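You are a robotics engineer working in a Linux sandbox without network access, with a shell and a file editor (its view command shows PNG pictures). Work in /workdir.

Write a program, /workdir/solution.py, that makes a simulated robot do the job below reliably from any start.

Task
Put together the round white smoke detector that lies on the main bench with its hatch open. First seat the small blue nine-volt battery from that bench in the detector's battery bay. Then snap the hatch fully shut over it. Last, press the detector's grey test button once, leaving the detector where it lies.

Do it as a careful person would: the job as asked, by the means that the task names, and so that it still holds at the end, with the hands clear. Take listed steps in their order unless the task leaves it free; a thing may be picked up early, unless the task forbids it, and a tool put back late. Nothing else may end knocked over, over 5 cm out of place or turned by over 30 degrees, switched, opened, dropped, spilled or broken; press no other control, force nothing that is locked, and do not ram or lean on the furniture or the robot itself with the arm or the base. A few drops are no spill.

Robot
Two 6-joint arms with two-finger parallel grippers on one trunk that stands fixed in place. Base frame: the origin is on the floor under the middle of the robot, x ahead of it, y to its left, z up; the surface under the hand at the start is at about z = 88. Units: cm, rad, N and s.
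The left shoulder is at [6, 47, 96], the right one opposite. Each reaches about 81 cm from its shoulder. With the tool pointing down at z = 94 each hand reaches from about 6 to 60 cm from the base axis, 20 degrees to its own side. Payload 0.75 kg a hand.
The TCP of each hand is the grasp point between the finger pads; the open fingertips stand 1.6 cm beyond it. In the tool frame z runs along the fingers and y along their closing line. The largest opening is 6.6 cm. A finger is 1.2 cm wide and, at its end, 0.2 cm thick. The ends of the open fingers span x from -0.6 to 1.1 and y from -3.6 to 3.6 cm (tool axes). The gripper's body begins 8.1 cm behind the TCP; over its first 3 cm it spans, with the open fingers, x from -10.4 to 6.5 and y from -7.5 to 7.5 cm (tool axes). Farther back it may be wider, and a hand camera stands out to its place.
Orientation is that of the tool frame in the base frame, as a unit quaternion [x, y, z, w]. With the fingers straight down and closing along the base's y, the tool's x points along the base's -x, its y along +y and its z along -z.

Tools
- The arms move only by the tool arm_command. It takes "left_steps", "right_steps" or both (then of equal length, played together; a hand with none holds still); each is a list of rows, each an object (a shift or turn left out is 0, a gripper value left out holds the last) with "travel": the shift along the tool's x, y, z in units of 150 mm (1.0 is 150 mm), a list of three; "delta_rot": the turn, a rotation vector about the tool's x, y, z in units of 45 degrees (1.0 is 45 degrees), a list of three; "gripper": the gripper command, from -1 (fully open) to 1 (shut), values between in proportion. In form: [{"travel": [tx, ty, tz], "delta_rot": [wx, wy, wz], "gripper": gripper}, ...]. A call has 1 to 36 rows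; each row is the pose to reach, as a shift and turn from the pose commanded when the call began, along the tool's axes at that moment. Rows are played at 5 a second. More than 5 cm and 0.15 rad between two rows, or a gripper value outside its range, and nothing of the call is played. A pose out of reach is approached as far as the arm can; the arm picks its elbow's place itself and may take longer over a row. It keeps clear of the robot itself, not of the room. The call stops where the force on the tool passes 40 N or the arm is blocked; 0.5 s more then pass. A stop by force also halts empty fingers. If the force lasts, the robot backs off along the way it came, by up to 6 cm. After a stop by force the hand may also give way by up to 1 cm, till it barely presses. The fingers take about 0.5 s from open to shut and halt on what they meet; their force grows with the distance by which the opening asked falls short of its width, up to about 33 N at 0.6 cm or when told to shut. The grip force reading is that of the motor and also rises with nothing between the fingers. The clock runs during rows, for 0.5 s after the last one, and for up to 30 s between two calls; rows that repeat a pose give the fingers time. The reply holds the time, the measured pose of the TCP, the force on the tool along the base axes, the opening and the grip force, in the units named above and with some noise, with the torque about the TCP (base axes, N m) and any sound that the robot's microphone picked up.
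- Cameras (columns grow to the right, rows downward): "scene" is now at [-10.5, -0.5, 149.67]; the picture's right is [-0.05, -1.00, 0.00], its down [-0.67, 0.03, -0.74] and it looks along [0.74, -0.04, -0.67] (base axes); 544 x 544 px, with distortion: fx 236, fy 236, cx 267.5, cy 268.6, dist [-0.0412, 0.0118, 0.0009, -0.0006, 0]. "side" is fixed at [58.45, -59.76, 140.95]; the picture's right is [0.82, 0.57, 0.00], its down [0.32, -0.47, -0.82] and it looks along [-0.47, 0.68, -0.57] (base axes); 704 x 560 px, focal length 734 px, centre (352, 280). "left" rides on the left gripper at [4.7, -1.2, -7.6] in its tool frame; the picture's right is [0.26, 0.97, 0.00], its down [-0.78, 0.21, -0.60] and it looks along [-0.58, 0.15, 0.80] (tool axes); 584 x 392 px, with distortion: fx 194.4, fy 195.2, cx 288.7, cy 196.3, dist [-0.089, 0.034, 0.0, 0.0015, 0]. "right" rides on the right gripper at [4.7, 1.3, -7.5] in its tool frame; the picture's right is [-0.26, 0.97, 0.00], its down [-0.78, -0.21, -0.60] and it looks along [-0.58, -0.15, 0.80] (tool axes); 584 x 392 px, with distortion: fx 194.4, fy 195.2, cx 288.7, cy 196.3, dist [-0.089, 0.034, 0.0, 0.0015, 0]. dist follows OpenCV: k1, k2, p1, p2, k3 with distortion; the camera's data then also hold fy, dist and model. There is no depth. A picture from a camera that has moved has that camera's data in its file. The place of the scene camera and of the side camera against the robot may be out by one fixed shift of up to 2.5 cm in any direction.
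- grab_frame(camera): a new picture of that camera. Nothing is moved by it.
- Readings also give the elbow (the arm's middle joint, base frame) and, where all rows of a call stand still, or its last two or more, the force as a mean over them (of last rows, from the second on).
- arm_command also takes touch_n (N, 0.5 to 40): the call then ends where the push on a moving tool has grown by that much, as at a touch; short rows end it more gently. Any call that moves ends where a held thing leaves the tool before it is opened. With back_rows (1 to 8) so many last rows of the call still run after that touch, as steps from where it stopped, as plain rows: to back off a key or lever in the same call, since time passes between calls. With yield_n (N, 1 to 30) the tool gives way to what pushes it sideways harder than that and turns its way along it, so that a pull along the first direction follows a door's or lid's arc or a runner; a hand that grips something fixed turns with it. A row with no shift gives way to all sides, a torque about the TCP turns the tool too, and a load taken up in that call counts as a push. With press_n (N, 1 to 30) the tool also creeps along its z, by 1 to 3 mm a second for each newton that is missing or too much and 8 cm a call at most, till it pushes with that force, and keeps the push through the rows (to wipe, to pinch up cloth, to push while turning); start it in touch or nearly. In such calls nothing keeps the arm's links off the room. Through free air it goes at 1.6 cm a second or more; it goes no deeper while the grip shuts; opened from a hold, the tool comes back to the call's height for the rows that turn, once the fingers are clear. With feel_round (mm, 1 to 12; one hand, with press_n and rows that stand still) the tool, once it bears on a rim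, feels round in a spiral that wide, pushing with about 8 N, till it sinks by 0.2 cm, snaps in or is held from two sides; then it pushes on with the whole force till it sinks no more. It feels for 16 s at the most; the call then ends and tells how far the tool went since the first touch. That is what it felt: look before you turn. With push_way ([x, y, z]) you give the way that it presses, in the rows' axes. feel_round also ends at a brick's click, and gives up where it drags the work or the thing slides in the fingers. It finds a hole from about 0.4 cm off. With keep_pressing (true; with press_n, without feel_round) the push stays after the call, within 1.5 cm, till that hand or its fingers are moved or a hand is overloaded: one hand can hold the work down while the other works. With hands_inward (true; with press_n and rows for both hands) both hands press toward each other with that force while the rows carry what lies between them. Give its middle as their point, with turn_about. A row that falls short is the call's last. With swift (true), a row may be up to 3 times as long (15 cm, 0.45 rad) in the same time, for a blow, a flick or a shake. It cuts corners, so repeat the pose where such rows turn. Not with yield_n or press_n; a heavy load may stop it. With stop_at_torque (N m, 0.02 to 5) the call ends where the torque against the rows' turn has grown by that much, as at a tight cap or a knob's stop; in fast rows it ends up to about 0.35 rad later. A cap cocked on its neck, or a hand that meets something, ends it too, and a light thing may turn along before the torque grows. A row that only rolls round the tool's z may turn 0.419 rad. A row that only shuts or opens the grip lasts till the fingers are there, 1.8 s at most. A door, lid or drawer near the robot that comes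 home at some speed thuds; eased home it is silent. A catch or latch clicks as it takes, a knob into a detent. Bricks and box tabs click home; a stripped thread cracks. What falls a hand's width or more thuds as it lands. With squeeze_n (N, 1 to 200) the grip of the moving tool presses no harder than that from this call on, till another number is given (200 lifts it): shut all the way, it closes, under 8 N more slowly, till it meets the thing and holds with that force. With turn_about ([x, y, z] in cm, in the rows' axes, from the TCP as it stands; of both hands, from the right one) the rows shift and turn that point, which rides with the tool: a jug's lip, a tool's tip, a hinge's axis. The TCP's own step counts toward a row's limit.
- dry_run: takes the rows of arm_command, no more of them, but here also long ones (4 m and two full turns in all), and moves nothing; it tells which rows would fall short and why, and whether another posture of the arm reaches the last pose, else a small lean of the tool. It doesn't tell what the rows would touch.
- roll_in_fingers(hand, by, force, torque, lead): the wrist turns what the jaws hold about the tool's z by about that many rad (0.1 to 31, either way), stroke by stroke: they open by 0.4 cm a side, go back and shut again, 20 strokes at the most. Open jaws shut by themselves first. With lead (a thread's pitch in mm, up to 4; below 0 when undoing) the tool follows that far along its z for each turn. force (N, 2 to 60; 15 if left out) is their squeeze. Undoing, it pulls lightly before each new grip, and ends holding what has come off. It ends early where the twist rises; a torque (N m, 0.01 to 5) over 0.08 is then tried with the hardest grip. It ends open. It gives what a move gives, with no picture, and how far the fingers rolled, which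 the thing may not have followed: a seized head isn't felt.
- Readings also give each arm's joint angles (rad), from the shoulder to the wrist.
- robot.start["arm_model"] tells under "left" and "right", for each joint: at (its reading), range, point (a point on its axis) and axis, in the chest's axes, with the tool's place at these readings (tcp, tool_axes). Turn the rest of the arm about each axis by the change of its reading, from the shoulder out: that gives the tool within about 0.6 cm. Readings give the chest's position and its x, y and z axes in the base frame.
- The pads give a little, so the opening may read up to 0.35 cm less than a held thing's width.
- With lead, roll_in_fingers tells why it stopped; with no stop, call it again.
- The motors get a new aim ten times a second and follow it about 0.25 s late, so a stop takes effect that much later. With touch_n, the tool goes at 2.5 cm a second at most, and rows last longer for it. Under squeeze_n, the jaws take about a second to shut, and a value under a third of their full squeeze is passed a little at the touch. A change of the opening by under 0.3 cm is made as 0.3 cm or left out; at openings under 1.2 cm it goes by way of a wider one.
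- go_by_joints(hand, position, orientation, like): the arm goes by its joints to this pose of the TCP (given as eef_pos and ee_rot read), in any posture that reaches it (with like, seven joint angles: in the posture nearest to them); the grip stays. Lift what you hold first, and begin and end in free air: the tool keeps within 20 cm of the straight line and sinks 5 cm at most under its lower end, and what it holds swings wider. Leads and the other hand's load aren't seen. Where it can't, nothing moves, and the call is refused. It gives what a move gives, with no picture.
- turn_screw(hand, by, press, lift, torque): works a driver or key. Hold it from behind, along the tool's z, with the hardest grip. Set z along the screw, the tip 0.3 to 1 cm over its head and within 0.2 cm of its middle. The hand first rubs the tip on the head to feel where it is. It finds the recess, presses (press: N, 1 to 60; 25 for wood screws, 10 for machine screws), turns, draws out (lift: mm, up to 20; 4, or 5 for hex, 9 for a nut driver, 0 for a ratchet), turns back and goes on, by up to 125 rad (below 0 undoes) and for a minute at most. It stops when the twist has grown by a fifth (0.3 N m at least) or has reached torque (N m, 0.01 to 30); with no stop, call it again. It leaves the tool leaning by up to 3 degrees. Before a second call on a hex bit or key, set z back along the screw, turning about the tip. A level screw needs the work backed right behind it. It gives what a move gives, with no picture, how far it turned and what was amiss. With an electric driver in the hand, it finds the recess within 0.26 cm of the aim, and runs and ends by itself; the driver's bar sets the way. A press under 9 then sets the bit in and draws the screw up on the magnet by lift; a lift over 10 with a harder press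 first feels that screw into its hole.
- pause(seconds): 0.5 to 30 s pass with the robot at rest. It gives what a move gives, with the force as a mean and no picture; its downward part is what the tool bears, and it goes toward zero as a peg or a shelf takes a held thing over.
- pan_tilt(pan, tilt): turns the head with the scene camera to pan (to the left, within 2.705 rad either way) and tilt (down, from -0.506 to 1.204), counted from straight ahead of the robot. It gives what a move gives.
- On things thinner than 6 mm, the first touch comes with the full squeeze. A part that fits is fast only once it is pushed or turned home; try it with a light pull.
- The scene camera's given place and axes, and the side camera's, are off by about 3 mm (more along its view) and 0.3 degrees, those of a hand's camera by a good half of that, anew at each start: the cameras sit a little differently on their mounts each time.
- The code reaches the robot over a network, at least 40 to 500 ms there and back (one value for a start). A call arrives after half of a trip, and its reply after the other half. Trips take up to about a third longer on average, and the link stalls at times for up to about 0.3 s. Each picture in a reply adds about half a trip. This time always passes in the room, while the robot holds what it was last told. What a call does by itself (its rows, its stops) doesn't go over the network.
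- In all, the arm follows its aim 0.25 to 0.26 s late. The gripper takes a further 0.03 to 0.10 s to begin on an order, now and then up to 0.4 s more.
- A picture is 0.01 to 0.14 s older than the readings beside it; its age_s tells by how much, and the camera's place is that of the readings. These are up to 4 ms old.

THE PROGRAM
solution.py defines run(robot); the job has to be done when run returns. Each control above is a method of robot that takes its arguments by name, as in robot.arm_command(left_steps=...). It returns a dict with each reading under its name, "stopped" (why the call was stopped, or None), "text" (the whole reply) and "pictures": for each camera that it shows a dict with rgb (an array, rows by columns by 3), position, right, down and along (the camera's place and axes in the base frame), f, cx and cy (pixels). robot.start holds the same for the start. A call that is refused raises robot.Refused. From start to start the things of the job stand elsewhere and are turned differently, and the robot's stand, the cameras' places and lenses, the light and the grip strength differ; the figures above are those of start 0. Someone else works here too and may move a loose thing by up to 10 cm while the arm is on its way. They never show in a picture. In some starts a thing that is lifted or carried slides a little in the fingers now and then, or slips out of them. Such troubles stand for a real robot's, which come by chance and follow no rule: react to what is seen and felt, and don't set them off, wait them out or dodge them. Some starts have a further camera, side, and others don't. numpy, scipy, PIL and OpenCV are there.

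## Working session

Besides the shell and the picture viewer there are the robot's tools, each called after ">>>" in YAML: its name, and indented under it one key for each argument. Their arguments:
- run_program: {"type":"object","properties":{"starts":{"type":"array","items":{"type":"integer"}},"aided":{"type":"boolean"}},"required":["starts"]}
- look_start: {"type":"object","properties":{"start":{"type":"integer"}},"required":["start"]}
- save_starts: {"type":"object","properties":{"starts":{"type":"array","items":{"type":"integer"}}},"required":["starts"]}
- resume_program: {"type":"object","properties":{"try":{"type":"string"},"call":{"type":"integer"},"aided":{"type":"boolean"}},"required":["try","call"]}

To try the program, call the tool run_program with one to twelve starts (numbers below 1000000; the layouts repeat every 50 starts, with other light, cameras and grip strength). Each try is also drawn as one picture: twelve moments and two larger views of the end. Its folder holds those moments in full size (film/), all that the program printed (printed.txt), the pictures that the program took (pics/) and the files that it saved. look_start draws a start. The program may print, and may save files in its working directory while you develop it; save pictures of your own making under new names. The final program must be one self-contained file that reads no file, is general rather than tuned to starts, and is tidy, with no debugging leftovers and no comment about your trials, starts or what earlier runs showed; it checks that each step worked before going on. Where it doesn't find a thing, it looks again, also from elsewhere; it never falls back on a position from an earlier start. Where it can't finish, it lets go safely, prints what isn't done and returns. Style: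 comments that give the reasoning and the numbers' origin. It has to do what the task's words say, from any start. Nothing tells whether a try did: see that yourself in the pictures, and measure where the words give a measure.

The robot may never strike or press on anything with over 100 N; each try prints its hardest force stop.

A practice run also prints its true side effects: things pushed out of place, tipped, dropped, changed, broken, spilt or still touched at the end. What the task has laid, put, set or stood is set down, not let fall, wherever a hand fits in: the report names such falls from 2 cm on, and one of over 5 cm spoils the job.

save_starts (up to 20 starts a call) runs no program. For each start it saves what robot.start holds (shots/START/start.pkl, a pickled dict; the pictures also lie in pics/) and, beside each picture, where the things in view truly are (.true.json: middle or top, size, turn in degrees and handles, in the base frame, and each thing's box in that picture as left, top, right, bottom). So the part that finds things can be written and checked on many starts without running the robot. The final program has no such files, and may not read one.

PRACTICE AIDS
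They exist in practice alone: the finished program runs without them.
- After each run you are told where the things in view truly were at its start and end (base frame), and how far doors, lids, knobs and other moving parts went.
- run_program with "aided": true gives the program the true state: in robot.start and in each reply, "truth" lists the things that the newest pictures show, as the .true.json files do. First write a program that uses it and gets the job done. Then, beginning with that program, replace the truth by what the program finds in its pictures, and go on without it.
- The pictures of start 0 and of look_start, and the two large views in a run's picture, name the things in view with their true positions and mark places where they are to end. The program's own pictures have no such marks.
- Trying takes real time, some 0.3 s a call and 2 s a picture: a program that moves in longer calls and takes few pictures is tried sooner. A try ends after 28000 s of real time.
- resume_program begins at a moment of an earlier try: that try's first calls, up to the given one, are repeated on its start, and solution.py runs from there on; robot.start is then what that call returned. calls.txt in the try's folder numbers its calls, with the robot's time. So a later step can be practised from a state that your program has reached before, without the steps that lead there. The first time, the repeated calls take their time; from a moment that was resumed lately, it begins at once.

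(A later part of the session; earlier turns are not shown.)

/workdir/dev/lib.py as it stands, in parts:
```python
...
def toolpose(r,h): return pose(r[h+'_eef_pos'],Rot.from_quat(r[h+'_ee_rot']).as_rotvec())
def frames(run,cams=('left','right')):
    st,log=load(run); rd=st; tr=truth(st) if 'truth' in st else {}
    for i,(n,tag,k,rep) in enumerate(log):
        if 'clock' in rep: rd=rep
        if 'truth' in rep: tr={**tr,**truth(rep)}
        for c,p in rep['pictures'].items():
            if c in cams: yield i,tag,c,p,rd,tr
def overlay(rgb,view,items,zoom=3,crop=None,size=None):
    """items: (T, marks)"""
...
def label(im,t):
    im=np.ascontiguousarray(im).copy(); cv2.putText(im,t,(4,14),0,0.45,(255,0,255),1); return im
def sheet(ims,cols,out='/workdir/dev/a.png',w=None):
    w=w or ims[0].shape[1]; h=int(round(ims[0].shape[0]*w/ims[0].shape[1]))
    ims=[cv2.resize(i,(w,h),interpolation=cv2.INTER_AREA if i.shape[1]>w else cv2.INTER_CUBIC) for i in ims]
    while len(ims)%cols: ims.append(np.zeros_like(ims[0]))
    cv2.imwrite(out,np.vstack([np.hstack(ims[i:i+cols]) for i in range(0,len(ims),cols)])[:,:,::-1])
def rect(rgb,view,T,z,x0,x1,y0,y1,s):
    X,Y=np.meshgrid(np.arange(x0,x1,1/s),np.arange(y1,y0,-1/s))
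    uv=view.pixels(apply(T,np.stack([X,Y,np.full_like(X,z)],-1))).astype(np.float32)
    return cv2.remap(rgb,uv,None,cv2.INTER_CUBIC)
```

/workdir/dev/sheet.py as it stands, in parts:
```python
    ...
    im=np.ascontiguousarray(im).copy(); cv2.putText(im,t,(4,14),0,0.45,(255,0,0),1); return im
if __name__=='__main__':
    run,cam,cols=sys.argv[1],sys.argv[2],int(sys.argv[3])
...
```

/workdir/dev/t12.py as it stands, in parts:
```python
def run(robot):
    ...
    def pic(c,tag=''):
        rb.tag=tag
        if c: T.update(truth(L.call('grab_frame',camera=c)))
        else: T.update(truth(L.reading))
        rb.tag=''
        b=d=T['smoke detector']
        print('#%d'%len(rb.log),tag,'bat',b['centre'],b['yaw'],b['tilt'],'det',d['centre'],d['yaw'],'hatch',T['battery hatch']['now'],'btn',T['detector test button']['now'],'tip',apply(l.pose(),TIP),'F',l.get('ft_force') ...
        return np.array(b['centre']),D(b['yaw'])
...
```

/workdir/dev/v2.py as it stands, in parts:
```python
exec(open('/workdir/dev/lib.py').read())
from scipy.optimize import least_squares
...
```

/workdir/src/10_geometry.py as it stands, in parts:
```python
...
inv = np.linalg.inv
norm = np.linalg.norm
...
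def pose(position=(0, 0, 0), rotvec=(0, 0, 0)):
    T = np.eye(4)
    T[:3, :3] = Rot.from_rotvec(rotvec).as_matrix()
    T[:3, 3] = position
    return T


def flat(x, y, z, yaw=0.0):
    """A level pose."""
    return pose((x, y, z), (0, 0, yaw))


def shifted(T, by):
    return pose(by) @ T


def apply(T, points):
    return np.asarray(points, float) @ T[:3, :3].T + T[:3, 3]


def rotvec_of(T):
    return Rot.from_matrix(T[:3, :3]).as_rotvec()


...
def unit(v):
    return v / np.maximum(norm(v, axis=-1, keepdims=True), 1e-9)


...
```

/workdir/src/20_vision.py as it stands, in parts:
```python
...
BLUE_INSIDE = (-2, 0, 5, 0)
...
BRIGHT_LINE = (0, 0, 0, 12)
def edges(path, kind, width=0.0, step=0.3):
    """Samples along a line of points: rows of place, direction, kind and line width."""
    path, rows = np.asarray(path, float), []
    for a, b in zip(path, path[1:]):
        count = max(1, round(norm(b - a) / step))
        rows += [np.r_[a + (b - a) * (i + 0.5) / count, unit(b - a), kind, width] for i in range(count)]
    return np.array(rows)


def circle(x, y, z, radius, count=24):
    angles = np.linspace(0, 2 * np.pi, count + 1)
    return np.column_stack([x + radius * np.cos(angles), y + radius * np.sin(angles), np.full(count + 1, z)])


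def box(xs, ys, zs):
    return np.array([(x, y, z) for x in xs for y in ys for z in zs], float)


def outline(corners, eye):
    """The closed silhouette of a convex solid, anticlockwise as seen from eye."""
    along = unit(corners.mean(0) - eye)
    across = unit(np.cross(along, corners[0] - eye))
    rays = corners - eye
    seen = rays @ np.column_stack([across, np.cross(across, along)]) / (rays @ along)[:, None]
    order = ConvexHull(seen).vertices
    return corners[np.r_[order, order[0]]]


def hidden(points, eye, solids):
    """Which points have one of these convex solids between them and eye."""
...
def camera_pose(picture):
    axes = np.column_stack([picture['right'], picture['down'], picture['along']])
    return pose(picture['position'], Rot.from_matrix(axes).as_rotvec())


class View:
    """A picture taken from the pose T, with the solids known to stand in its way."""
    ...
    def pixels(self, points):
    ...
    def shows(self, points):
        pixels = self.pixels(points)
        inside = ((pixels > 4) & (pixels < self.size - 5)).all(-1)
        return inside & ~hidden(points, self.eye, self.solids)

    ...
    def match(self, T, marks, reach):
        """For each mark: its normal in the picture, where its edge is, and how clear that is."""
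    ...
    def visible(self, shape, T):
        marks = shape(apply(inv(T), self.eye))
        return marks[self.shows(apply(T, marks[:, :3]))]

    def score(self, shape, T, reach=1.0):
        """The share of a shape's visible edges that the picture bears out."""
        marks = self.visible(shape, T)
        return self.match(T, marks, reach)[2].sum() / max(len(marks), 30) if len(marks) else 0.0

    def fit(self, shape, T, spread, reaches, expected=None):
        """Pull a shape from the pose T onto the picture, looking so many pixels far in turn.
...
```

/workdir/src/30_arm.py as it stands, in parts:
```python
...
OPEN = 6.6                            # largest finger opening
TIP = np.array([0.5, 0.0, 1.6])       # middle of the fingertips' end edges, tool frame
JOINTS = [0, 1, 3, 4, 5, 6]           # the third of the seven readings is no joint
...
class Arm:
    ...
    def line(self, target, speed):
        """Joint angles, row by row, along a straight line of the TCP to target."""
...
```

View /workdir/dev/a.png

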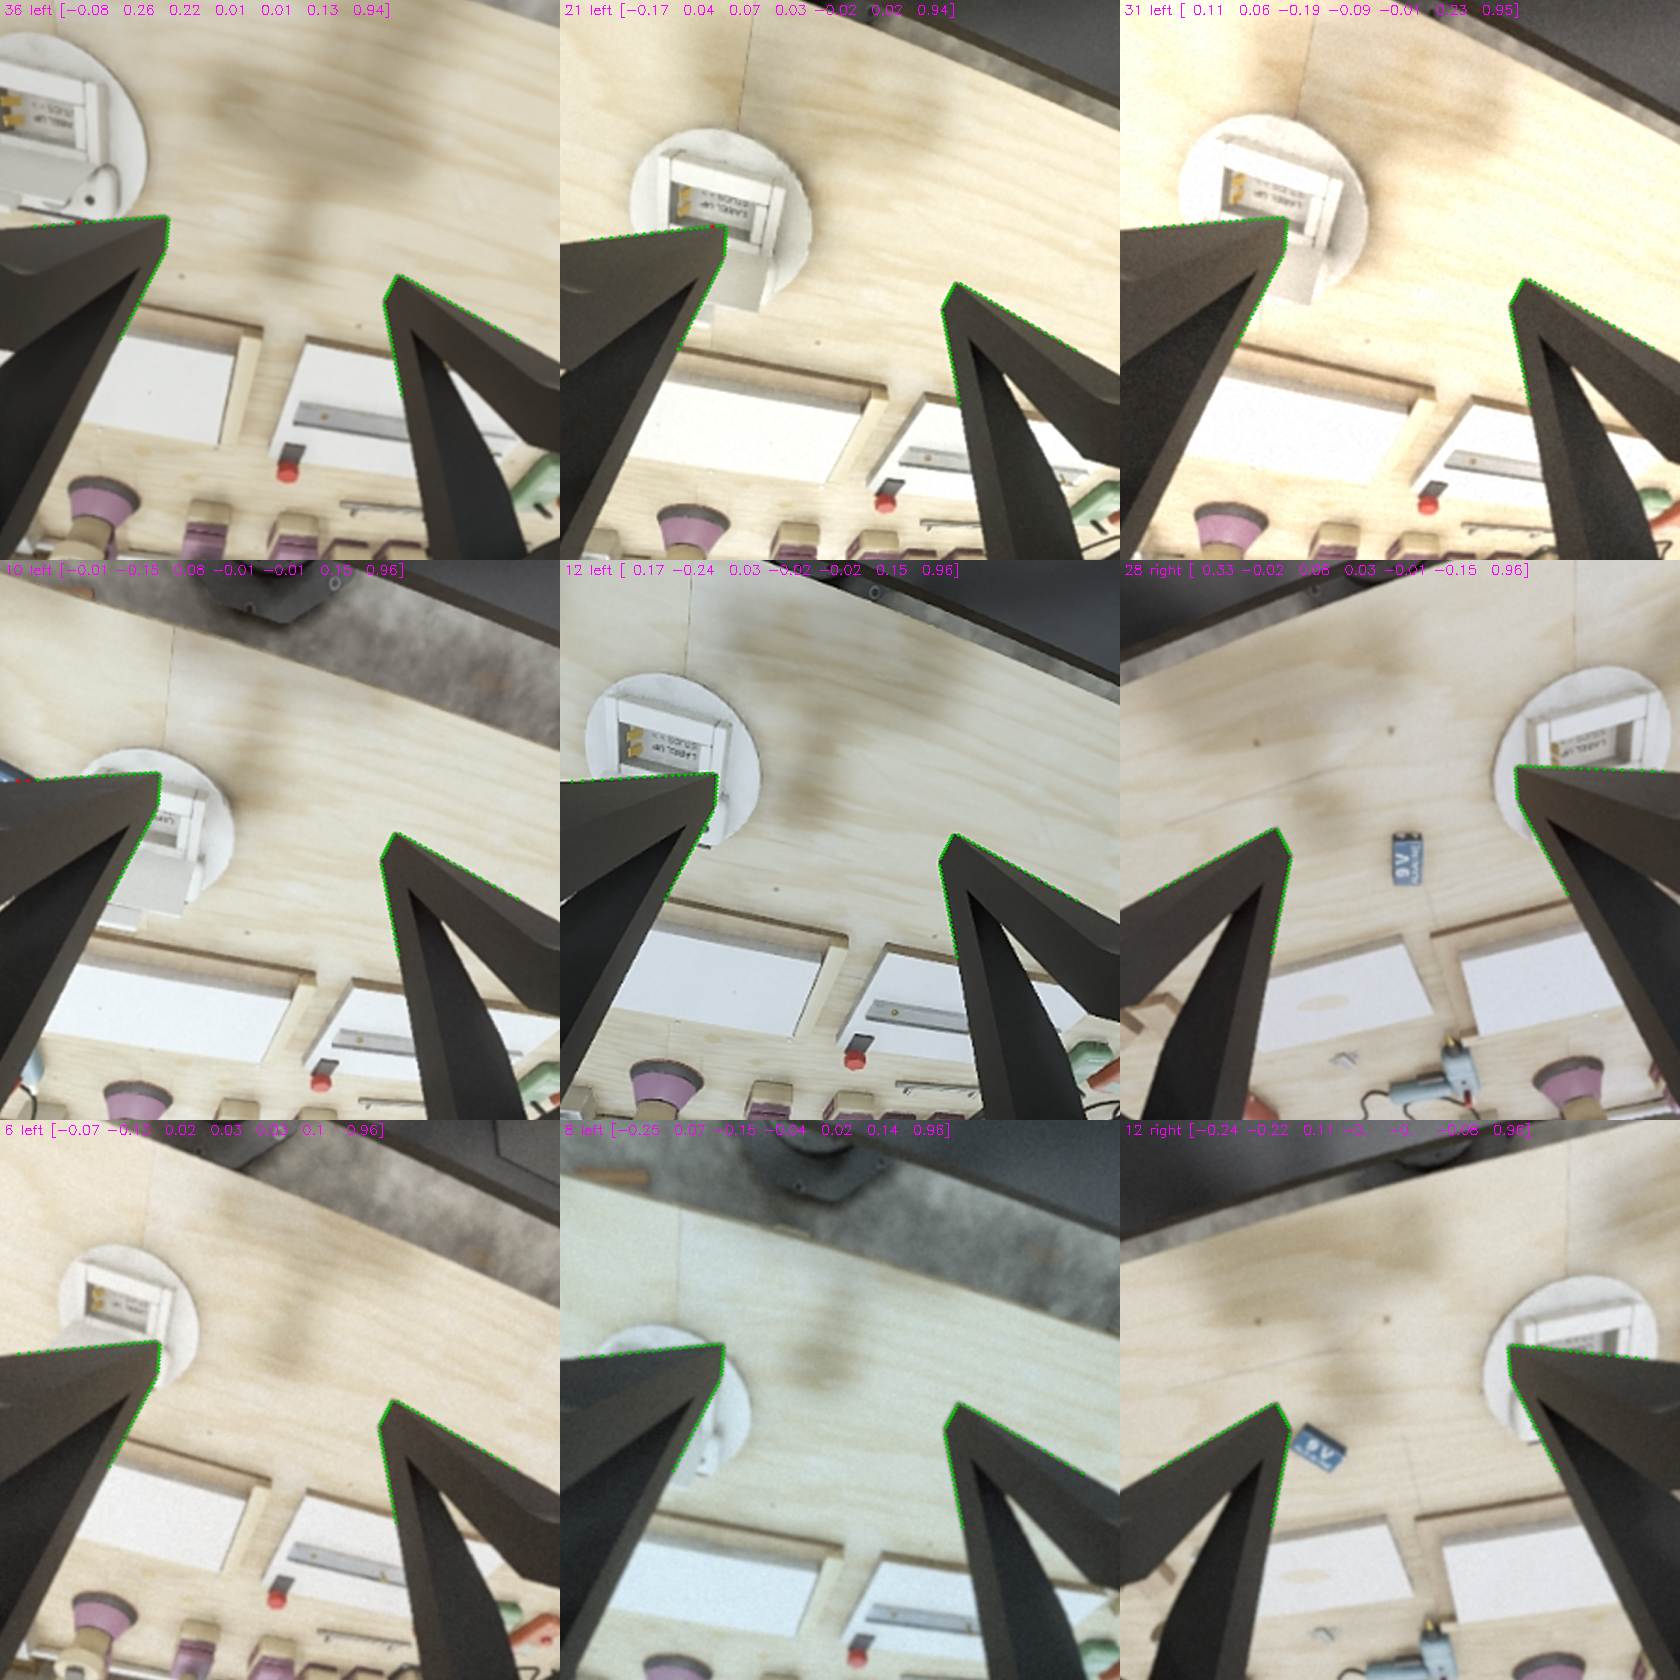

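```bash
cd /workdir && sed -i 's/^TIP = np.array(\[0.5, 0.0, 1.6\])/TIP = np.array([0.3, 0.0, 1.6])/' src/30_arm.py && cat > src/25_shapes.py <<'EOF'


# ---------------------------------------------------------------------------
# The shapes, as measured in close-ups. Each is a function of the eye's place.
# ---------------------------------------------------------------------------

def finger_edges(gap):
    """The three straight edges that each fingertip shows its own camera; tool frame."""
    path = np.array([(1.51, 1.71, -1.9), (0.85, 0.03, 1.6), (-0.18, 0.03, 1.6), (-1.29, 0.33, -1.4)])
    path[:, 1] += gap / 2
    return np.vstack([edges((path * (1, side, 1))[::side], FINGER_EDGE, step=0.15) for side in (1, -1)])


def finger_solids(gap):
    """Both fingers with 0.1 cm to spare; tool frame."""
    corners = np.array([(0.95, -0.07, 1.7), (0.95, 0.2, 1.7), (-0.3, -0.07, 1.7), (2.9, 0.3, -5.5),
                        (2.9, 3.0, -5.5), (2.3, 3.8, -5.5), (-3.6, 0.8, -7.1), (-3.6, 4.0, -7.1)])
    corners[:, 1] += gap / 2
    return [corners * (1, side, 1) for side in (1, -1)]
EOF
cat >> dev/lib.py <<'EOF'
_mounts={}
def mount(run,h):
    if (run,h) not in _mounts:
        best=(0,None)
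        for i,tag,c,p,rd,tr in list(frames(run,(h,)))[:12]:
            if rd[h+'_finger_gap']<4.4: continue
            M=inv(toolpose(rd,h))@camera_pose(p); v=View(p,M); sh=lambda e: finger_edges(rd[h+'_finger_gap'])
            T=v.fit(sh,np.eye(4),[.3,.3,.3,.2,.2,.2],(14,8,4,2,2)); sc=v.score(sh,T)
            if sc>best[0]: best=(sc,inv(T)@M)
        _mounts[run,h]=best[1]
    return _mounts[run,h]
def handview(run,h,p,rd,mrun=None):
    Tt=toolpose(rd,h)
    return View(p,Tt@mount(mrun or run,h),[apply(Tt,s) for s in finger_solids(rd[h+'_finger_gap'])])
def bat_truth(tr):
    b=tr['nine-volt battery']; return flat(*b['centre'],np.radians(b['yaw']))
def det_truth(tr):
    b=tr['smoke detector']; return flat(*b['centre'][:2],88,np.radians(b['yaw']))
EOF
cat > dev/v3.py <<'EOF'
exec(open('/workdir/dev/lib.py').read())
ims=[]
for run,idx in ((9,20),(9,18),(7,25),(7,27),(7,8),(9,52)):
    for i,tag,c,p,rd,tr in frames(run):
        if i!=idx: continue
        v=handview(run,c,p,rd); T=bat_truth(tr)
        corners=box((-2.4,2.15),(-1.3,1.3),(-.85,.85))
        sh=lambda eye: edges(outline(corners,eye),BLUE_INSIDE,step=.15)
        T=v.fit(sh,T,[1,1,1,2,2,5],(16,12,8,4,2,2)); print(run,i,v.score(sh,T),T[:3,3],bat_truth(tr)[:3,3],np.degrees(rotvec_of(T)))
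        im=rect(p['rgb'],v,T,.85,-2.75,2.75,-1.5,1.5,150)
        for x in np.arange(-2.5,2.6,.5): cv2.line(im,(int((x+2.75)*150),0),(int((x+2.75)*150),450),(255,0,0) if x==0 else (255,160,0),1)
        for y in np.arange(-1,1.1,.5): cv2.line(im,(0,int((1.5-y)*150)),(825,int((1.5-y)*150)),(255,0,0) if y==0 else (255,160,0),1)
        ims.append(im)
        if idx==52:
            g=np.stack(np.meshgrid(np.arange(-15,15,.1),np.arange(-15,15,.1)),-1).reshape(-1,2); P=np.c_[g+T[:2,3],np.full(len(g),88)]
            hid=hidden(P,v.eye,v.solids); m=p['rgb'].copy(); q=v.pixels(P[hid]).astype(int); q=q[(q>=0).all(1)&(q<v.size).all(1)]; m[q[:,1],q[:,0],0]=200; ims[-1]=cv2.resize(m[50:368],(825,450))
sheet(ims,2)
EOF
python3 dev/v3.py
```

```text
9 20 0.8794106007581758 [32.21 -0.29 88.82] [32.5  0.2 88.8] [  -0.32    0.37 -108.72]
9 18 0.9854156692656107 [32.22 -0.31 88.87] [32.5  0.2 88.8] [  -0.81   -0.72 -108.86]
7 25 0.9635435357022071 [32.14 -0.09 88.96] [32.3  0.3 88.8] [ -0.75   0.55 -62.79]
7 27 0.941645918915673 [32.14 -0.07 88.93] [32.3  0.3 88.8] [ -1.29   1.44 -63.02]
7 8 0.8497939141295773 [ 34.06 -13.46  88.43] [ 34.3 -13.9  88.8] [   0.34    0.97 -112.43]
9 52 0.8449510444961436 [38.35  9.06 89.06] [38.   9.4 91.1] [  0.04   0.13 -89.75]
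```

View /workdir/dev/a.png

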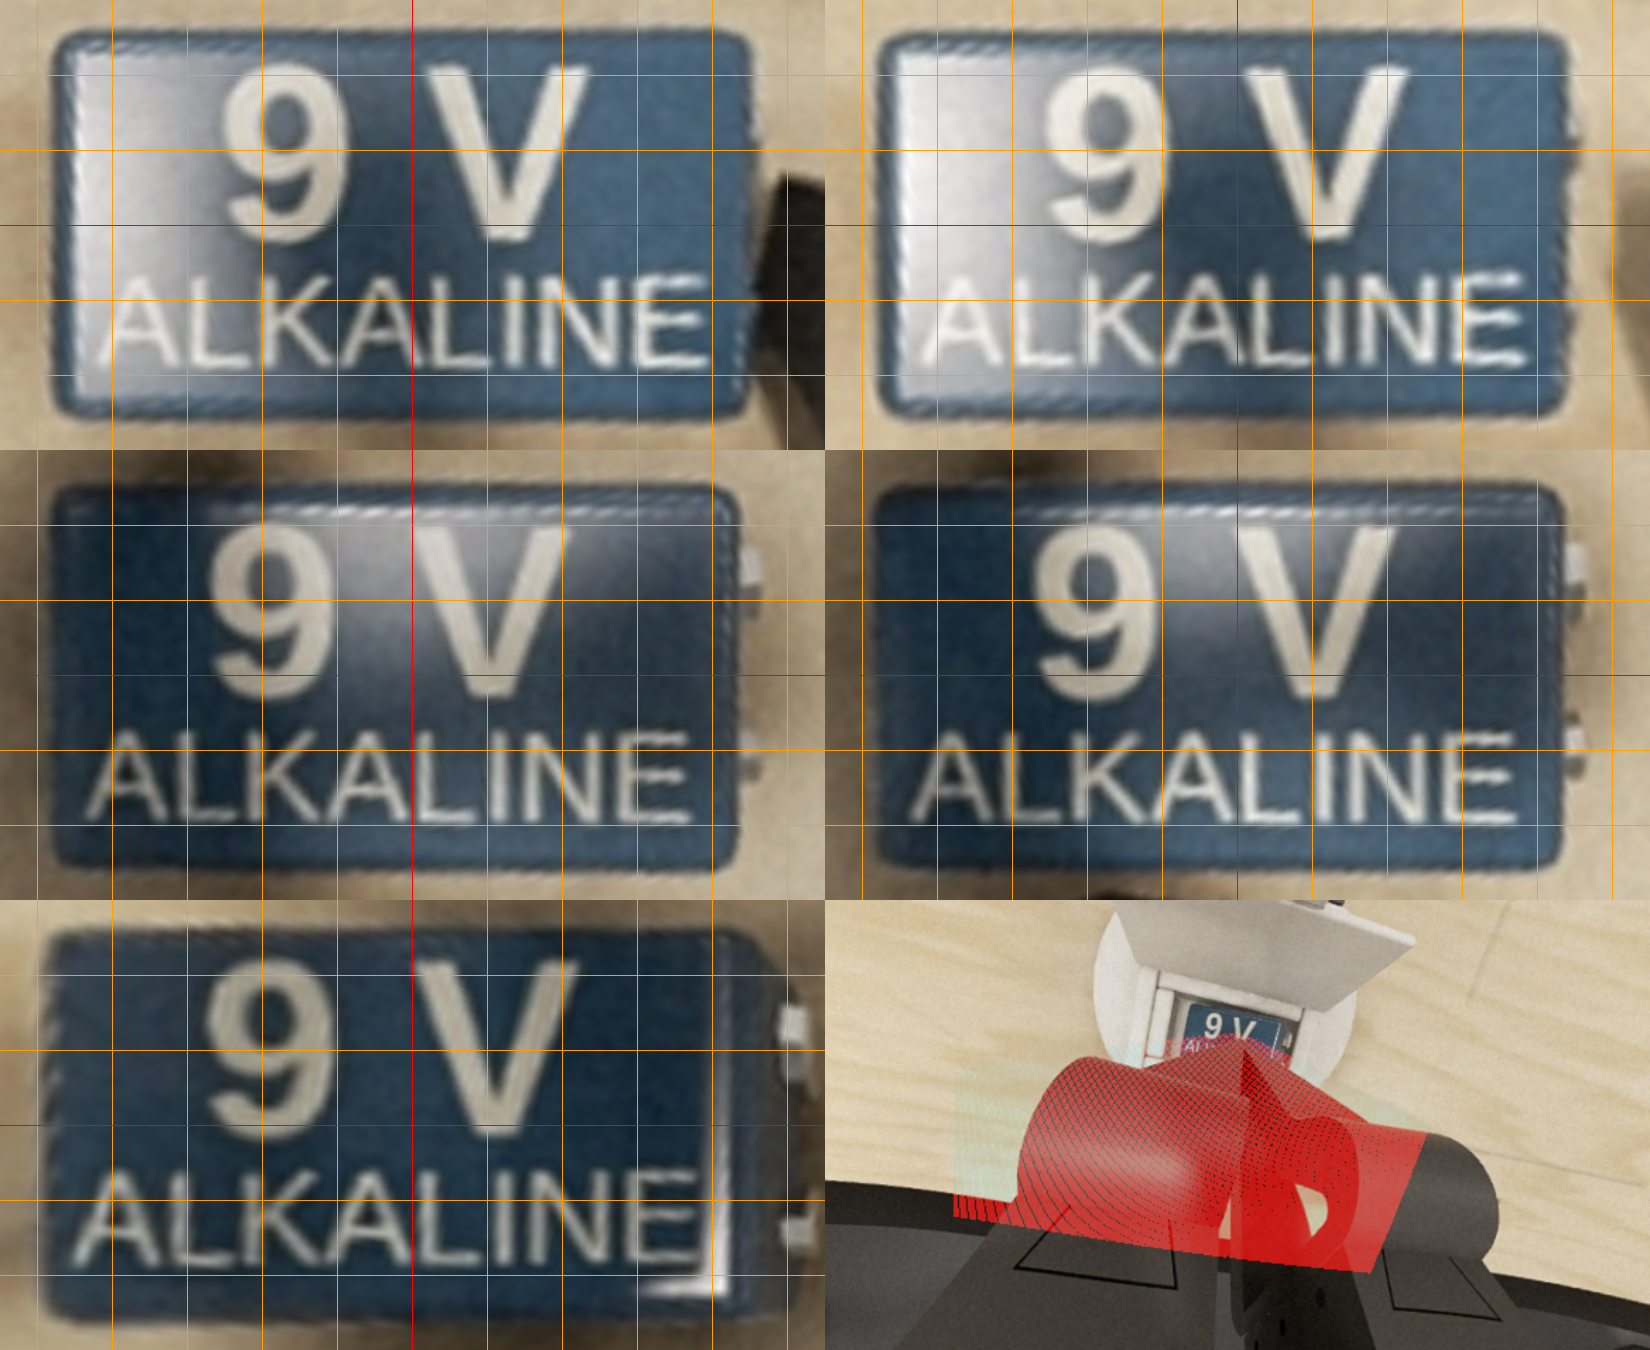

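```bash
cd /workdir && python3 - <<'EOF'
s=open('src/20_vision.py').read()
s=s.replace("count = max(1, round(norm(b - a) / step))","count = round(norm(b - a) / step)")
s=s.replace("    return np.array(rows)\n","    return np.reshape(rows, (-1, 11))\n")
s=s.replace('''def outline(''','''def rounded(xs, ys, zs, radius):
    """The corners of a box with rounded edges."""
    core = box(*[(low + radius, high - radius) for low, high in (xs, ys, zs)])
    return (core[:, None] + radius * unit(box(*[(-1, 0, 1)] * 3))).reshape(-1, 3)


def outline(''')
open('src/20_vision.py','w').write(s)
s=open('src/25_shapes.py').read()
s=s.replace("(2.9, 3.0, -5.5), (2.3, 3.8, -5.5), (-3.6, 0.8, -7.1), (-3.6, 4.0, -7.1)","(2.9, 2.6, -5.5), (2.2, 3.0, -5.5), (-3.6, 0.8, -7.1), (-3.6, 3.4, -7.1)")
open('src/25_shapes.py','w').write(s)
EOF
cat > dev/v4.py <<'EOF'
exec(open('/workdir/dev/lib.py').read())
from scipy.optimize import least_squares
big=[[(318,585),(295,616),(265,620),(235,607),(222,578),(235,548),(268,536),(302,548),(319,590),(317,640),(296,680),(262,688),(232,672)],[(435,535),(485,675)],[(501,675),(551,535)]]
big[0]=big[0][1:]
small=[[(90,820),(124,740)],[(130,740),(164,820)],[(186,735),(186,816),(238,816)],[(256,735),(256,820)],[(310,735),(275,770),(315,820)],[(331,820),(365,740)],[(371,740),(405,820)],[(424,735),(424,816),(478,816)],[(497,735),(497,820)],[(533,820),(533,735),(592,820),(592,735)],[(688,739),(626,739),(626,816),(690,816)],[(640,776),(684,776)]]
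S=[(np.array(p,float)-[412.5,675])*[1,-1]/150*1.015 for p in big+small]; W=[.22]*3+[.12]*len(small)
cnt=[[max(1,round(norm(b-a)/.15)) for a,b in zip(p,p[1:])] for p in S]
x0=np.concatenate([p.ravel() for p in S]); x=x0.copy()
def strokes(x):
    out=[];k=0
    for p,w,cs in zip(S,W,cnt):
        q=np.c_[x[k:k+p.size].reshape(-1,2),np.full(len(p),.88)]; k+=p.size
        for a,b,n in zip(q,q[1:],cs): out+=[np.r_[a+(b-a)*(i+.5)/n,unit(b-a),BRIGHT_LINE,w] for i in range(n)]
    return np.array(out)
F=[]
for run,idxs in ((9,(16,18,20,23,25,28,34)),(7,(4,6,8,10,12,23,25,27,30,32,35))):
    for i,tag,c,p,rd,tr in frames(run):
        if i in idxs: F.append((run,i,handview(run,c,p,rd),bat_truth(tr),p))
front=2.25; rad=.17
for it in range(3):
    corners=rounded((-2.425,front),(-1.325,1.325),(-.875,.875),rad); st=strokes(x)
    o=lambda eye: edges(outline(corners,eye),BLUE_INSIDE,step=.15)
    sh=lambda eye: np.vstack([o(eye),st]); D=[]; R=[]
    for run,i,v,T0,p in F:
        T=v.fit(o,T0,[1,1,1,2,2,5],(16,12,8,4,2)); T=v.fit(sh,T,[1,1,1,4,4,5],(2,2,1.5),T0)
        n,f,c=v.match(T,st,1.5); D.append((v,T,n,f,c*v.shows(apply(T,st[:,:3]))))
        m=v.visible(o,T); n,f,c=v.match(T,m,2); P=apply(T,m[:,:3]); e=((v.pixels(P)-f)*n).sum(1)*norm(P-v.eye,axis=1)/195
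        r=[np.median(e[k]) if k.sum()>3 else np.nan for k in (m[:,0]<-2.3,m[:,0]>2.1,(m[:,1]<-1.2)&(abs(m[:,0])<2),(m[:,1]>1.2)&(abs(m[:,0])<2))]; R.append(r)
        if it==2: print(run,i,'%.2f %.2f'%(v.score(o,T),v.score(lambda e:st,T)),T[:3,3]-T0[:3,3],np.degrees(rotvec_of(inv(T0)@T)),np.array(r))
    print('outward residual -x +x -y +y',np.round(np.nanmedian(R,0),3))
    res=lambda x: np.concatenate([((v.pixels(apply(T,s[:,:3]))-f)*n).sum(1)*c for s in [strokes(x)] for v,T,n,f,c in D]+[(x-x0)*15])
    x=least_squares(res,x,loss='cauchy',f_scale=.4,max_nfev=4).x
k=0
for p in S: print([tuple(float(u) for u in np.round(r,2)) for r in x[k:k+p.size].reshape(-1,2)]); k+=p.size
sheet([label(overlay(F[k][4]['rgb'],D[k][0],[(D[k][1],D[k][0].visible(sh,D[k][1]))],size=420),str(F[k][:2])) for k in range(0,len(F),2)],3)
EOF
time python3 dev/v4.py
```

```text
outward residual -x +x -y +y [ 0.02 -0.    0.01 -0.  ]
outward residual -x +x -y +y [ 0.02 -0.    0.01 -0.  ]
9 16 0.97 0.91 [-0.21 -0.52 -0.  ] [-1.13  4.9   0.74] [ 0.01  0.01 -0.   -0.01]
9 18 0.84 0.95 [-0.3  -0.55 -0.07] [-1.21  1.99  0.34] [ 0.08 -0.01 -0.   -0.01]
9 20 0.78 0.96 [-0.32 -0.56 -0.02] [-1.5   1.07  0.32] [ 0.08 -0.01 -0.   -0.  ]
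9 23 0.78 0.90 [-0.24 -0.47 -0.12] [-1.45  2.05 -0.05] [ 0.08  0.01  0.   -0.  ]
9 25 0.80 0.91 [-0.23 -0.39 -0.15] [-1.59  2.43  0.2 ] [ 0.08 -0.   -0.   -0.  ]
9 28 0.79 0.90 [-0.19 -0.44 -0.07] [-3.16  4.14  0.85] [ 0.07 -0.02  0.    0.  ]
9 34 0.78 0.86 [-0.19 -0.44 -0.06] [-4.12  3.79  0.72] [ 0.07  0.    0.01 -0.  ]
7 4 0.96 0.95 [-0.37  0.8  -0.6 ] [-2.82  5.46 -1.13] [ 0.   -0.01  0.05  0.02]
7 6 0.87 0.97 [-0.27  0.58 -0.51] [-3.19  3.54 -1.4 ] [ 0.02 -0.    0.05 -0.01]
7 8 0.90 0.96 [-0.23  0.44 -0.36] [-2.3   2.89 -2.05] [ 0.02  0.03  0.   -0.01]
7 10 0.81 0.96 [-0.13  0.47 -0.5 ] [-1.01  3.42 -1.48] [ 0.01  0.02 -0.   -0.02]
7 12 0.86 0.96 [-0.23  0.4  -0.5 ] [-1.57  2.74 -1.65] [ 0.01  0.03 -0.   -0.02]
7 23 0.97 0.97 [-0.15 -0.33 -0.12] [0.53 2.46 0.07] [ 0.02 -0.01  0.01  0.  ]
7 25 0.99 0.97 [-0.22 -0.37  0.04] [-0.38  2.72 -0.04] [ 0.02 -0.01  0.   -0.  ]
7 27 0.99 0.97 [-0.21 -0.36  0.02] [-0.78  2.24 -0.03] [ 0.02 -0.    0.    0.  ]
7 30 0.99 0.95 [-0.25 -0.34 -0.09] [-0.8   2.77 -0.47] [ 0.01 -0.    0.01  0.  ]
7 32 0.95 0.95 [-0.22 -0.23 -0.11] [-0.9   4.13  0.68] [ 0.   -0.01  0.01  0.  ]
7 35 0.94 0.94 [-0.12 -0.14 -0.14] [-1.33  3.35  0.85] [ 0.   -0.01  0.01  0.  ]
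outward residual -x +x -y +y [ 0.02 -0.    0.   -0.  ]
[(-0.8, 0.42), (-1.0, 0.4), (-1.18, 0.47), (-1.22, 0.66), (-1.19, 0.84), (-0.96, 1.0), (-0.74, 0.87), (-0.51, -0.53), (-0.63, 0.22), (-0.8, 0.01), (-1.0, -0.04), (-1.22, 0.06)]
[(0.15, 0.95), (0.45, -0.0)]
[(0.61, -0.0), (0.93, 0.95)]
[(-2.17, -0.99), (-1.96, -0.44)]
[(-1.86, -0.44), (-1.68, -0.98)]
[(-1.53, -0.41), (-1.5, -0.91), (-1.18, -0.91)]
[(-1.06, -0.41), (-1.05, -0.98)]
[(-0.72, -0.39), (-0.93, -0.64), (-0.65, -0.97)]
[(-0.55, -0.98), (-0.35, -0.43)]
[(-0.25, -0.44), (-0.07, -0.99)]
[(0.08, -0.41), (0.1, -0.92), (0.44, -0.93)]
[(0.57, -0.41), (0.58, -0.98)]
[(0.81, -0.98), (0.83, -0.4), (1.2, -0.93), (1.22, -0.41)]
[(1.86, -0.4), (1.45, -0.4), (1.45, -0.93), (1.88, -0.94)]
[(1.54, -0.65), (1.84, -0.65)]
real	0m5.476s
user	0m6.077s
sys	0m0.135s
```

View /workdir/dev/a.png

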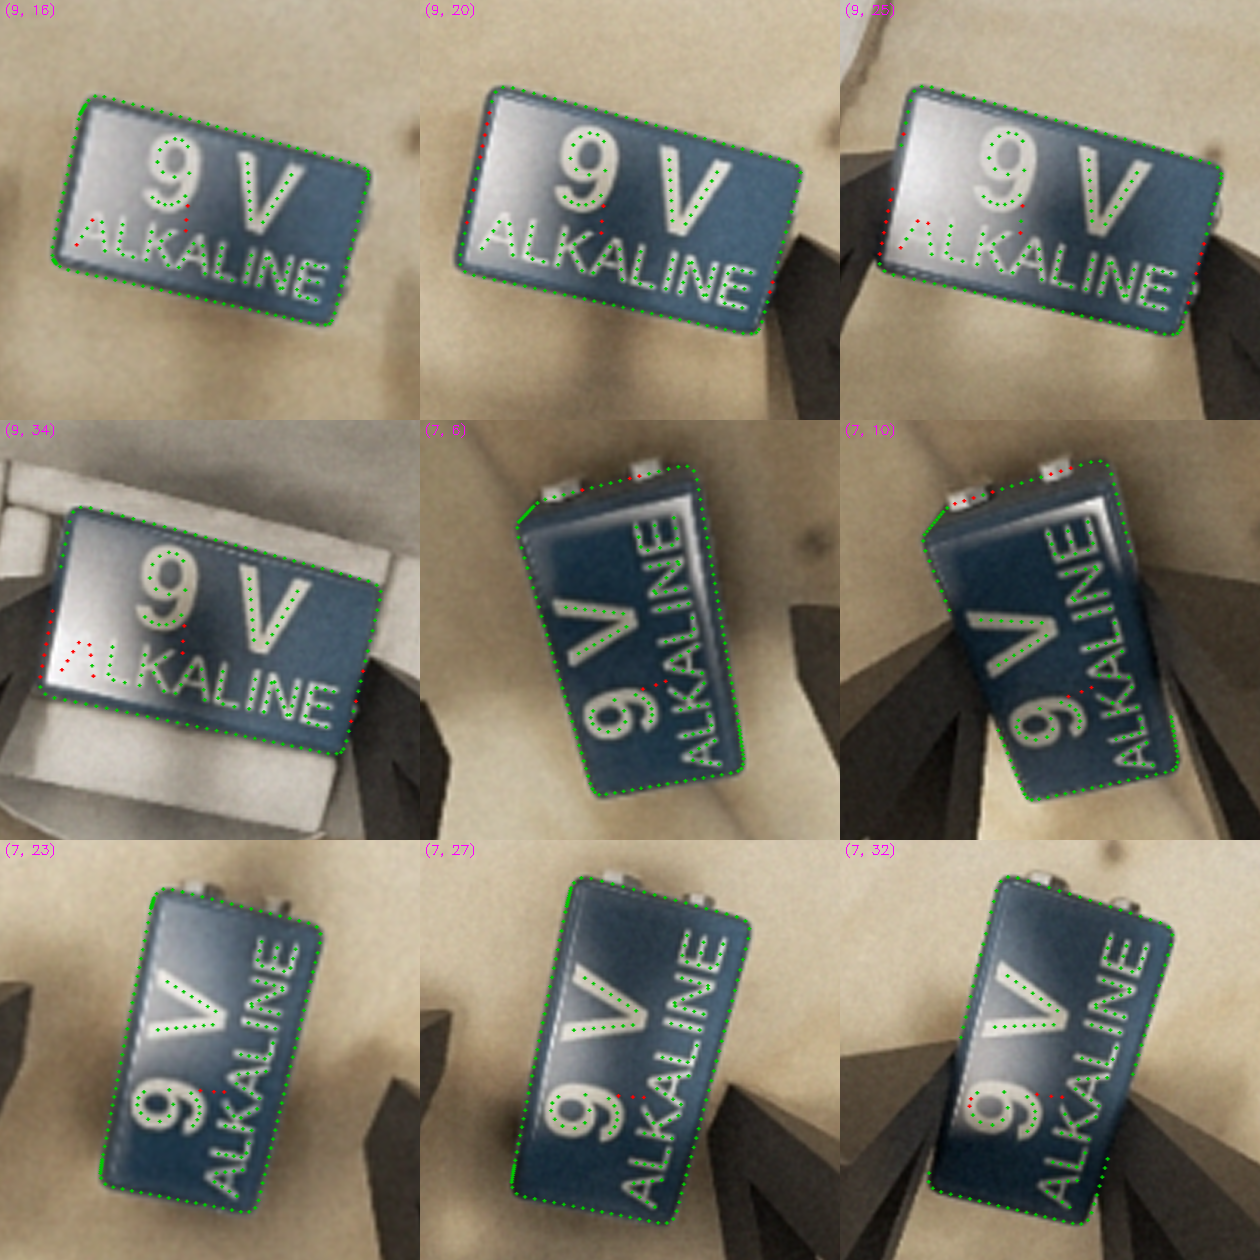

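```bash
cd /workdir && cat > dev/v4.py <<'EOF'
exec(open('/workdir/dev/lib.py').read())
from scipy.optimize import least_squares
def letters(x):
    top,bot=x[0],x[1]; A=lambda c:[[(c-x[2],bot-.04),(c-x[3],top-.04)],[(c+x[3],top-.04),(c+x[2],bot-.04)]]
    L=lambda c:[[(c,top),(c,bot),(c+.34,bot)]]
    small=A(x[4])+L(x[5])+[[(x[6],top),(x[6],bot)]]+A(x[7])+L(x[8])+[[(x[9],top),(x[9],bot)],[(x[10],bot),(x[10],top),(x[11],bot),(x[11],top)],[(x[12]+.4,top),(x[12],top),(x[12],bot),(x[12]+.4,bot)]]
    V=[[(x[13]-x[14],1.0),(x[13]-x[15],.1)],[(x[13]+x[15],.1),(x[13]+x[14],1.0)]]
    nine=[[tuple(p[:2]) for p in circle(x[16],x[17],0,x[18],10)],[(x[19],.5),(x[20],.18),(x[16]+.08,x[21]),(x[16]-.2,x[21]+.03)]]
    return small,V+nine
x0=np.array([-.41,-.925,.24,.04,-1.92,-1.52,-1.05,-.3,.09,.575,.82,1.21,1.45,.54,.4,.08,-.95,.67,.3,-.63,-.67,-.06,2.25,-2.425,.17,.88]); x=x0.copy()
cnt=[[max(1,round(norm(np.subtract(b,a))/.15)) for a,b in zip(p,p[1:])] for p in sum(letters(x0),[])]
def strokes(x):
    out=[]; sm,bg=letters(x)
    for p,w,cs in zip(sm+bg,[.08]*len(sm)+[.14]*len(bg),cnt):
        q=np.c_[p,np.full(len(p),x[25])]
        for a,b,n in zip(q,q[1:],cs): out+=[np.r_[a+(b-a)*(i+.5)/n,unit(b-a),BRIGHT_LINE,w] for i in range(n)]
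    return np.array(out)
def getF():
  F=[]
  for run,idxs in ((9,(16,18,20,23,25,28,34)),(7,(4,6,8,10,12,23,25,27,30,32,35))):
    for i,tag,c,p,rd,tr in frames(run):
        if i in idxs: F.append((run,i,handview(run,c,p,rd),bat_truth(tr),p))
  return F
F=getF()
for it in range(6):
    corners=rounded((x[23],x[22]),(-1.325,1.325),(-.875,.875),x[24]); st=strokes(x)
    o=lambda eye: edges(outline(corners,eye),BLUE_INSIDE,step=.15)
    sh=lambda eye: np.vstack([o(eye),st]); D=[]; R=[]
    for run,i,v,T0,p in F:
        T=v.fit(o,T0,[1,1,1,2,2,5],(16,12,8,4,2)); T=v.fit(sh,T,[1,1,1,4,4,5],(2,2,1.5),T0)
        n,f,c=v.match(T,st,1.5); D.append((v,T,n,f,c*v.shows(apply(T,st[:,:3]))))
        m=v.visible(o,T); n,f,c=v.match(T,m,2); P=apply(T,m[:,:3]); e=((v.pixels(P)-f)*n).sum(1)*norm(P-v.eye,axis=1)/195
        r=[np.median(e[k]) if k.sum()>3 else np.nan for k in (m[:,0]<-2.3,m[:,0]>2.1,(m[:,1]<-1.2)&(abs(m[:,0])<2),(m[:,1]>1.2)&(abs(m[:,0])<2))]; R.append(r)
        if it==5: print(run,i,'%.2f %.2f'%(v.score(o,T),v.score(lambda e:st,T)),T[:3,3]-T0[:3,3],np.degrees(rotvec_of(inv(T0)@T)),np.array(r))
    r=np.nanmean(R,0); print('outward residual -x +x -y +y',np.round(r,3))
    res=lambda y: np.concatenate([((v.pixels(apply(T,s[:,:3]))-f)*n).sum(1)*c for s in [strokes(np.r_[y,x[22:]])] for v,T,n,f,c in D]+[(y-x0[:22])*10])
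    x[:22]=least_squares(res,x[:22],loss='cauchy',f_scale=.4,max_nfev=4).x; x[23]-=r[0]; x[22]+=r[1]
print(np.round(x,3).tolist())
sheet([label(overlay(F[k][4]['rgb'],D[k][0],[(D[k][1],D[k][0].visible(sh,D[k][1]))],size=420),str(F[k][:2])) for k in range(0,len(F),2)],3)
EOF
time python3 dev/v4.py
```

```text
outward residual -x +x -y +y [ 0.03  0.    0.01 -0.  ]
outward residual -x +x -y +y [ 0.01 -0.    0.   -0.  ]
outward residual -x +x -y +y [ 0.01 -0.    0.01  0.  ]
outward residual -x +x -y +y [ 0. -0.  0.  0.]
outward residual -x +x -y +y [ 0. -0.  0.  0.]
9 16 0.97 0.91 [-0.2  -0.55 -0.09] [0.65 3.42 0.51] [-0.    0.01 -0.   -0.  ]
9 18 0.99 0.95 [-0.28 -0.55 -0.07] [0.7  1.7  0.33] [ 0.02  0.   -0.   -0.  ]
9 20 0.96 0.96 [-0.3  -0.56 -0.02] [0.76 1.3  0.29] [ 0.02 -0.01 -0.   -0.  ]
9 23 0.90 0.89 [-0.22 -0.47 -0.14] [ 0.9   2.13 -0.13] [ 0.   -0.01  0.    0.  ]
9 25 0.92 0.89 [-0.21 -0.4  -0.17] [0.7  2.21 0.1 ] [ 0.01 -0.   -0.   -0.  ]
9 28 0.89 0.89 [-0.17 -0.44 -0.09] [-1.42  3.66  0.73] [ 0.01 -0.01 -0.    0.  ]
9 34 0.87 0.87 [-0.18 -0.44 -0.07] [-2.67  3.29  0.67] [0.   0.01 0.   0.  ]
7 4 0.96 0.97 [-0.38  0.8  -0.64] [-2.38  3.87 -1.65] [-0.01 -0.03  0.04  0.04]
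7 6 0.88 1.00 [-0.29  0.56 -0.48] [-2.38  1.76 -1.81] [ 0.   -0.    0.01 -0.  ]
7 8 0.90 1.00 [-0.23  0.45 -0.38] [-2.    1.68 -2.21] [ 0.    0.02 -0.01 -0.01]
7 10 0.84 1.00 [-0.15  0.46 -0.49] [-0.4   1.88 -1.98] [-0.01  0.02 -0.01 -0.02]
7 12 0.88 1.00 [-0.24  0.39 -0.5 ] [-0.89  1.24 -2.21] [-0.01  0.02 -0.01 -0.02]
7 23 0.97 0.99 [-0.15 -0.35 -0.18] [ 1.31 -0.24  0.14] [-0. -0.  0.  0.]
7 25 0.99 1.00 [-0.21 -0.39 -0.01] [ 0.76 -0.01  0.19] [-0.   -0.01  0.    0.  ]
7 27 0.99 1.00 [-0.22 -0.38 -0.03] [-0.    0.01  0.22] [-0.  0.  0.  0.]
7 30 0.99 0.99 [-0.24 -0.37 -0.15] [ 0.18 -0.4  -0.21] [-0.   -0.    0.    0.02]
7 32 0.99 1.00 [-0.21 -0.26 -0.17] [0.31 0.81 0.98] [-0.   -0.01  0.    0.02]
7 35 0.98 0.95 [-0.13 -0.16 -0.2 ] [-0.4   0.21  1.06] [-0.   -0.01  0.01  0.02]
outward residual -x +x -y +y [ 0. -0.  0.  0.]
[-0.374, -0.91, 0.24, 0.048, -1.927, -1.518, -1.049, -0.289, 0.101, 0.6, 0.832, 1.239, 1.463, 0.552, 0.396, 0.107, -0.95, 0.691, 0.297, -0.586, -0.663, -0.019, 2.247, -2.476, 0.17, 0.88]
real	0m6.158s
user	0m7.340s
sys	0m0.104s
```

```bash
cd /workdir && cat >> src/25_shapes.py <<'EOF'


# The battery: origin in its middle, x towards the studs, z through the label.
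BATTERY = np.array([4.85, 2.6, 1.7])
BATTERY_BODY = rounded((-2.43, 2.2), (-1.3, 1.3), (-0.85, 0.85), 0.17)


def battery_label():
    """The middle lines of the label's strokes: '9 V' over 'ALKALINE'."""
    top, base = -0.37, -0.89
    thin = [[(x + side * 0.235, base - 0.04), (x + side * 0.05, top - 0.04)]
            for x in (-1.89, -0.28) for side in (-1, 1)]
    thin += [[(x, top), (x, base), (x + 0.34, base)] for x in (-1.49, 0.1)]
    thin += [[(x, top), (x, base)] for x in (-1.03, 0.59)]
    thin += [[(0.82, base), (0.82, top), (1.21, base), (1.21, top)],
             [(1.83, top), (1.44, top), (1.44, base), (1.83, base)]]
    bold = [circle(-0.93, 0.68, 0, 0.29, 10)[:, :2],
            [(-0.6, 0.49), (-0.65, 0.18), (-0.85, -0.02), (-1.13, 0.01)],
            [(0.15, 0.98), (0.44, 0.1)], [(0.65, 0.1), (0.93, 0.98)]]
    return np.vstack([edges(np.insert(np.array(stroke), 2, 0.86, axis=1), BRIGHT_LINE, width, 0.15)
                      for strokes, width in ((thin, 0.08), (bold, 0.14)) for stroke in strokes])


LABEL = battery_label()


def battery_outline(eye):
    return edges(outline(BATTERY_BODY, eye), BLUE_INSIDE, step=0.15)


def battery_edges(eye):
    return np.vstack([battery_outline(eye), LABEL])
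EOF
cat > dev/v5.py <<'EOF'
exec(open('/workdir/dev/lib.py').read())
def hp(a): return pose((0,.3,3.7),(-np.radians(a),0,0))
def ring(xs,ys,z): return [(xs[0],ys[0],z),(xs[1],ys[0],z),(xs[1],ys[1],z),(xs[0],ys[1],z),(xs[0],ys[0],z)]
DISC=np.vstack([circle(0,0,z,7,32)[1:] for z in (0,1.2)])
def parts(a):
    return dict(frame=box((-3.96,4.22),(-4.95,.3),(1.2,3.6)),plate=apply(hp(a),box((-3.96,4.22),(-5.25,0),(-.1,.15))),tab=apply(hp(a),box((-1.3,1.3),(-7,-5.2),(-.1,.4))),house=box((-4.3,4.3),(.5,5),(1.2,4.0)),button=np.vstack([circle(-1,3,z,1.1,12)[1:] for z in (4,4.7)]))
def shape(a):
    def f(eye):
        m=[edges(outline(DISC,eye),WHITE_INSIDE,step=.5)]
        if a>60: m+=[edges(ring((-2.35,3.39),(-3.5,-.5),3.6),DARK_INSIDE),edges([(-3.13,-4.9,3.6),(-3.13,.2,3.6)],DARK_LINE)]
        m+=[edges(outline(parts(a)['plate'],eye),ANY_EDGE)]
        m=np.vstack(m); return m[~hidden(m[:,:3],eye,parts(a).values())]
    return f
def wire(rgb,v,T,polys,crop,size=820):
    im=overlay(rgb,v,[],crop=crop,size=size); cx,cy,h=crop; z=size/2/h
    im=np.clip((im.astype(float)-70)*1.45,0,255).astype(np.uint8)
    for P in polys:
        P=np.asarray(P,float); P=np.vstack([np.linspace(a,b,6) for a,b in zip(P[:-1],P[1:])])
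        uv=(v.pixels(apply(T,P))-[cx-h,cy-h])*z
        cv2.polylines(im,[np.round(uv*16).astype(np.int32)],False,(255,0,0),1,cv2.LINE_AA,4)
    return im
if __name__=='__main__':
  ims=[]
  for run,idx,crop in eval(sys.argv[1]):
    for i,tag,c,p,rd,tr in frames(run):
        if i!=idx: continue
        v=handview(run,c,p,rd,9 if run>9 else run); T0=shifted(det_truth(tr),(-.2,-.4,0)); a=tr['battery hatch']['now']
        T=v.fit(shape(a),T0,[1,1,1,2,2,3],(12,8,4,2,2)); print(run,i,a,v.score(shape(a),T),T[:3,3]-T0[:3,3],np.degrees(rotvec_of(inv(T0)@T)))
        eye=apply(inv(T),v.eye)
        polys=[outline(s,eye) for s in parts(a).values()]+[outline(DISC,eye)]+([ring((-2.35,3.39),(-3.5,-.5),3.6),ring((-3.96,4.22),(-4.95,.3),3.6)] if a>60 else [])
        ims.append(wire(p['rgb'],v,T,polys,crop))
  sheet(ims,2)
EOF
python3 dev/v5.py "((9,50,(290,100,125)),(9,28,(300,100,115)),(11,2,(295,88,80)),(11,16,(295,85,92)))"
```

```text
9 50 105.0 0.8008979122586545 [0.14 0.02 0.16] [ 1.38 -1.18 -0.48]
9 28 105.0 0.7033285733308011 [ 0.09 -0.03  0.13] [ 1.28 -1.44 -1.29]
11 2 105.0 0.8453746826729135 [0.31 0.1  0.08] [ 1.43 -2.07 -0.3 ]
11 16 76.2 0.8774667479578739 [ 0.28  0.18 -0.03] [ 0.73 -1.11 -0.34]
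```

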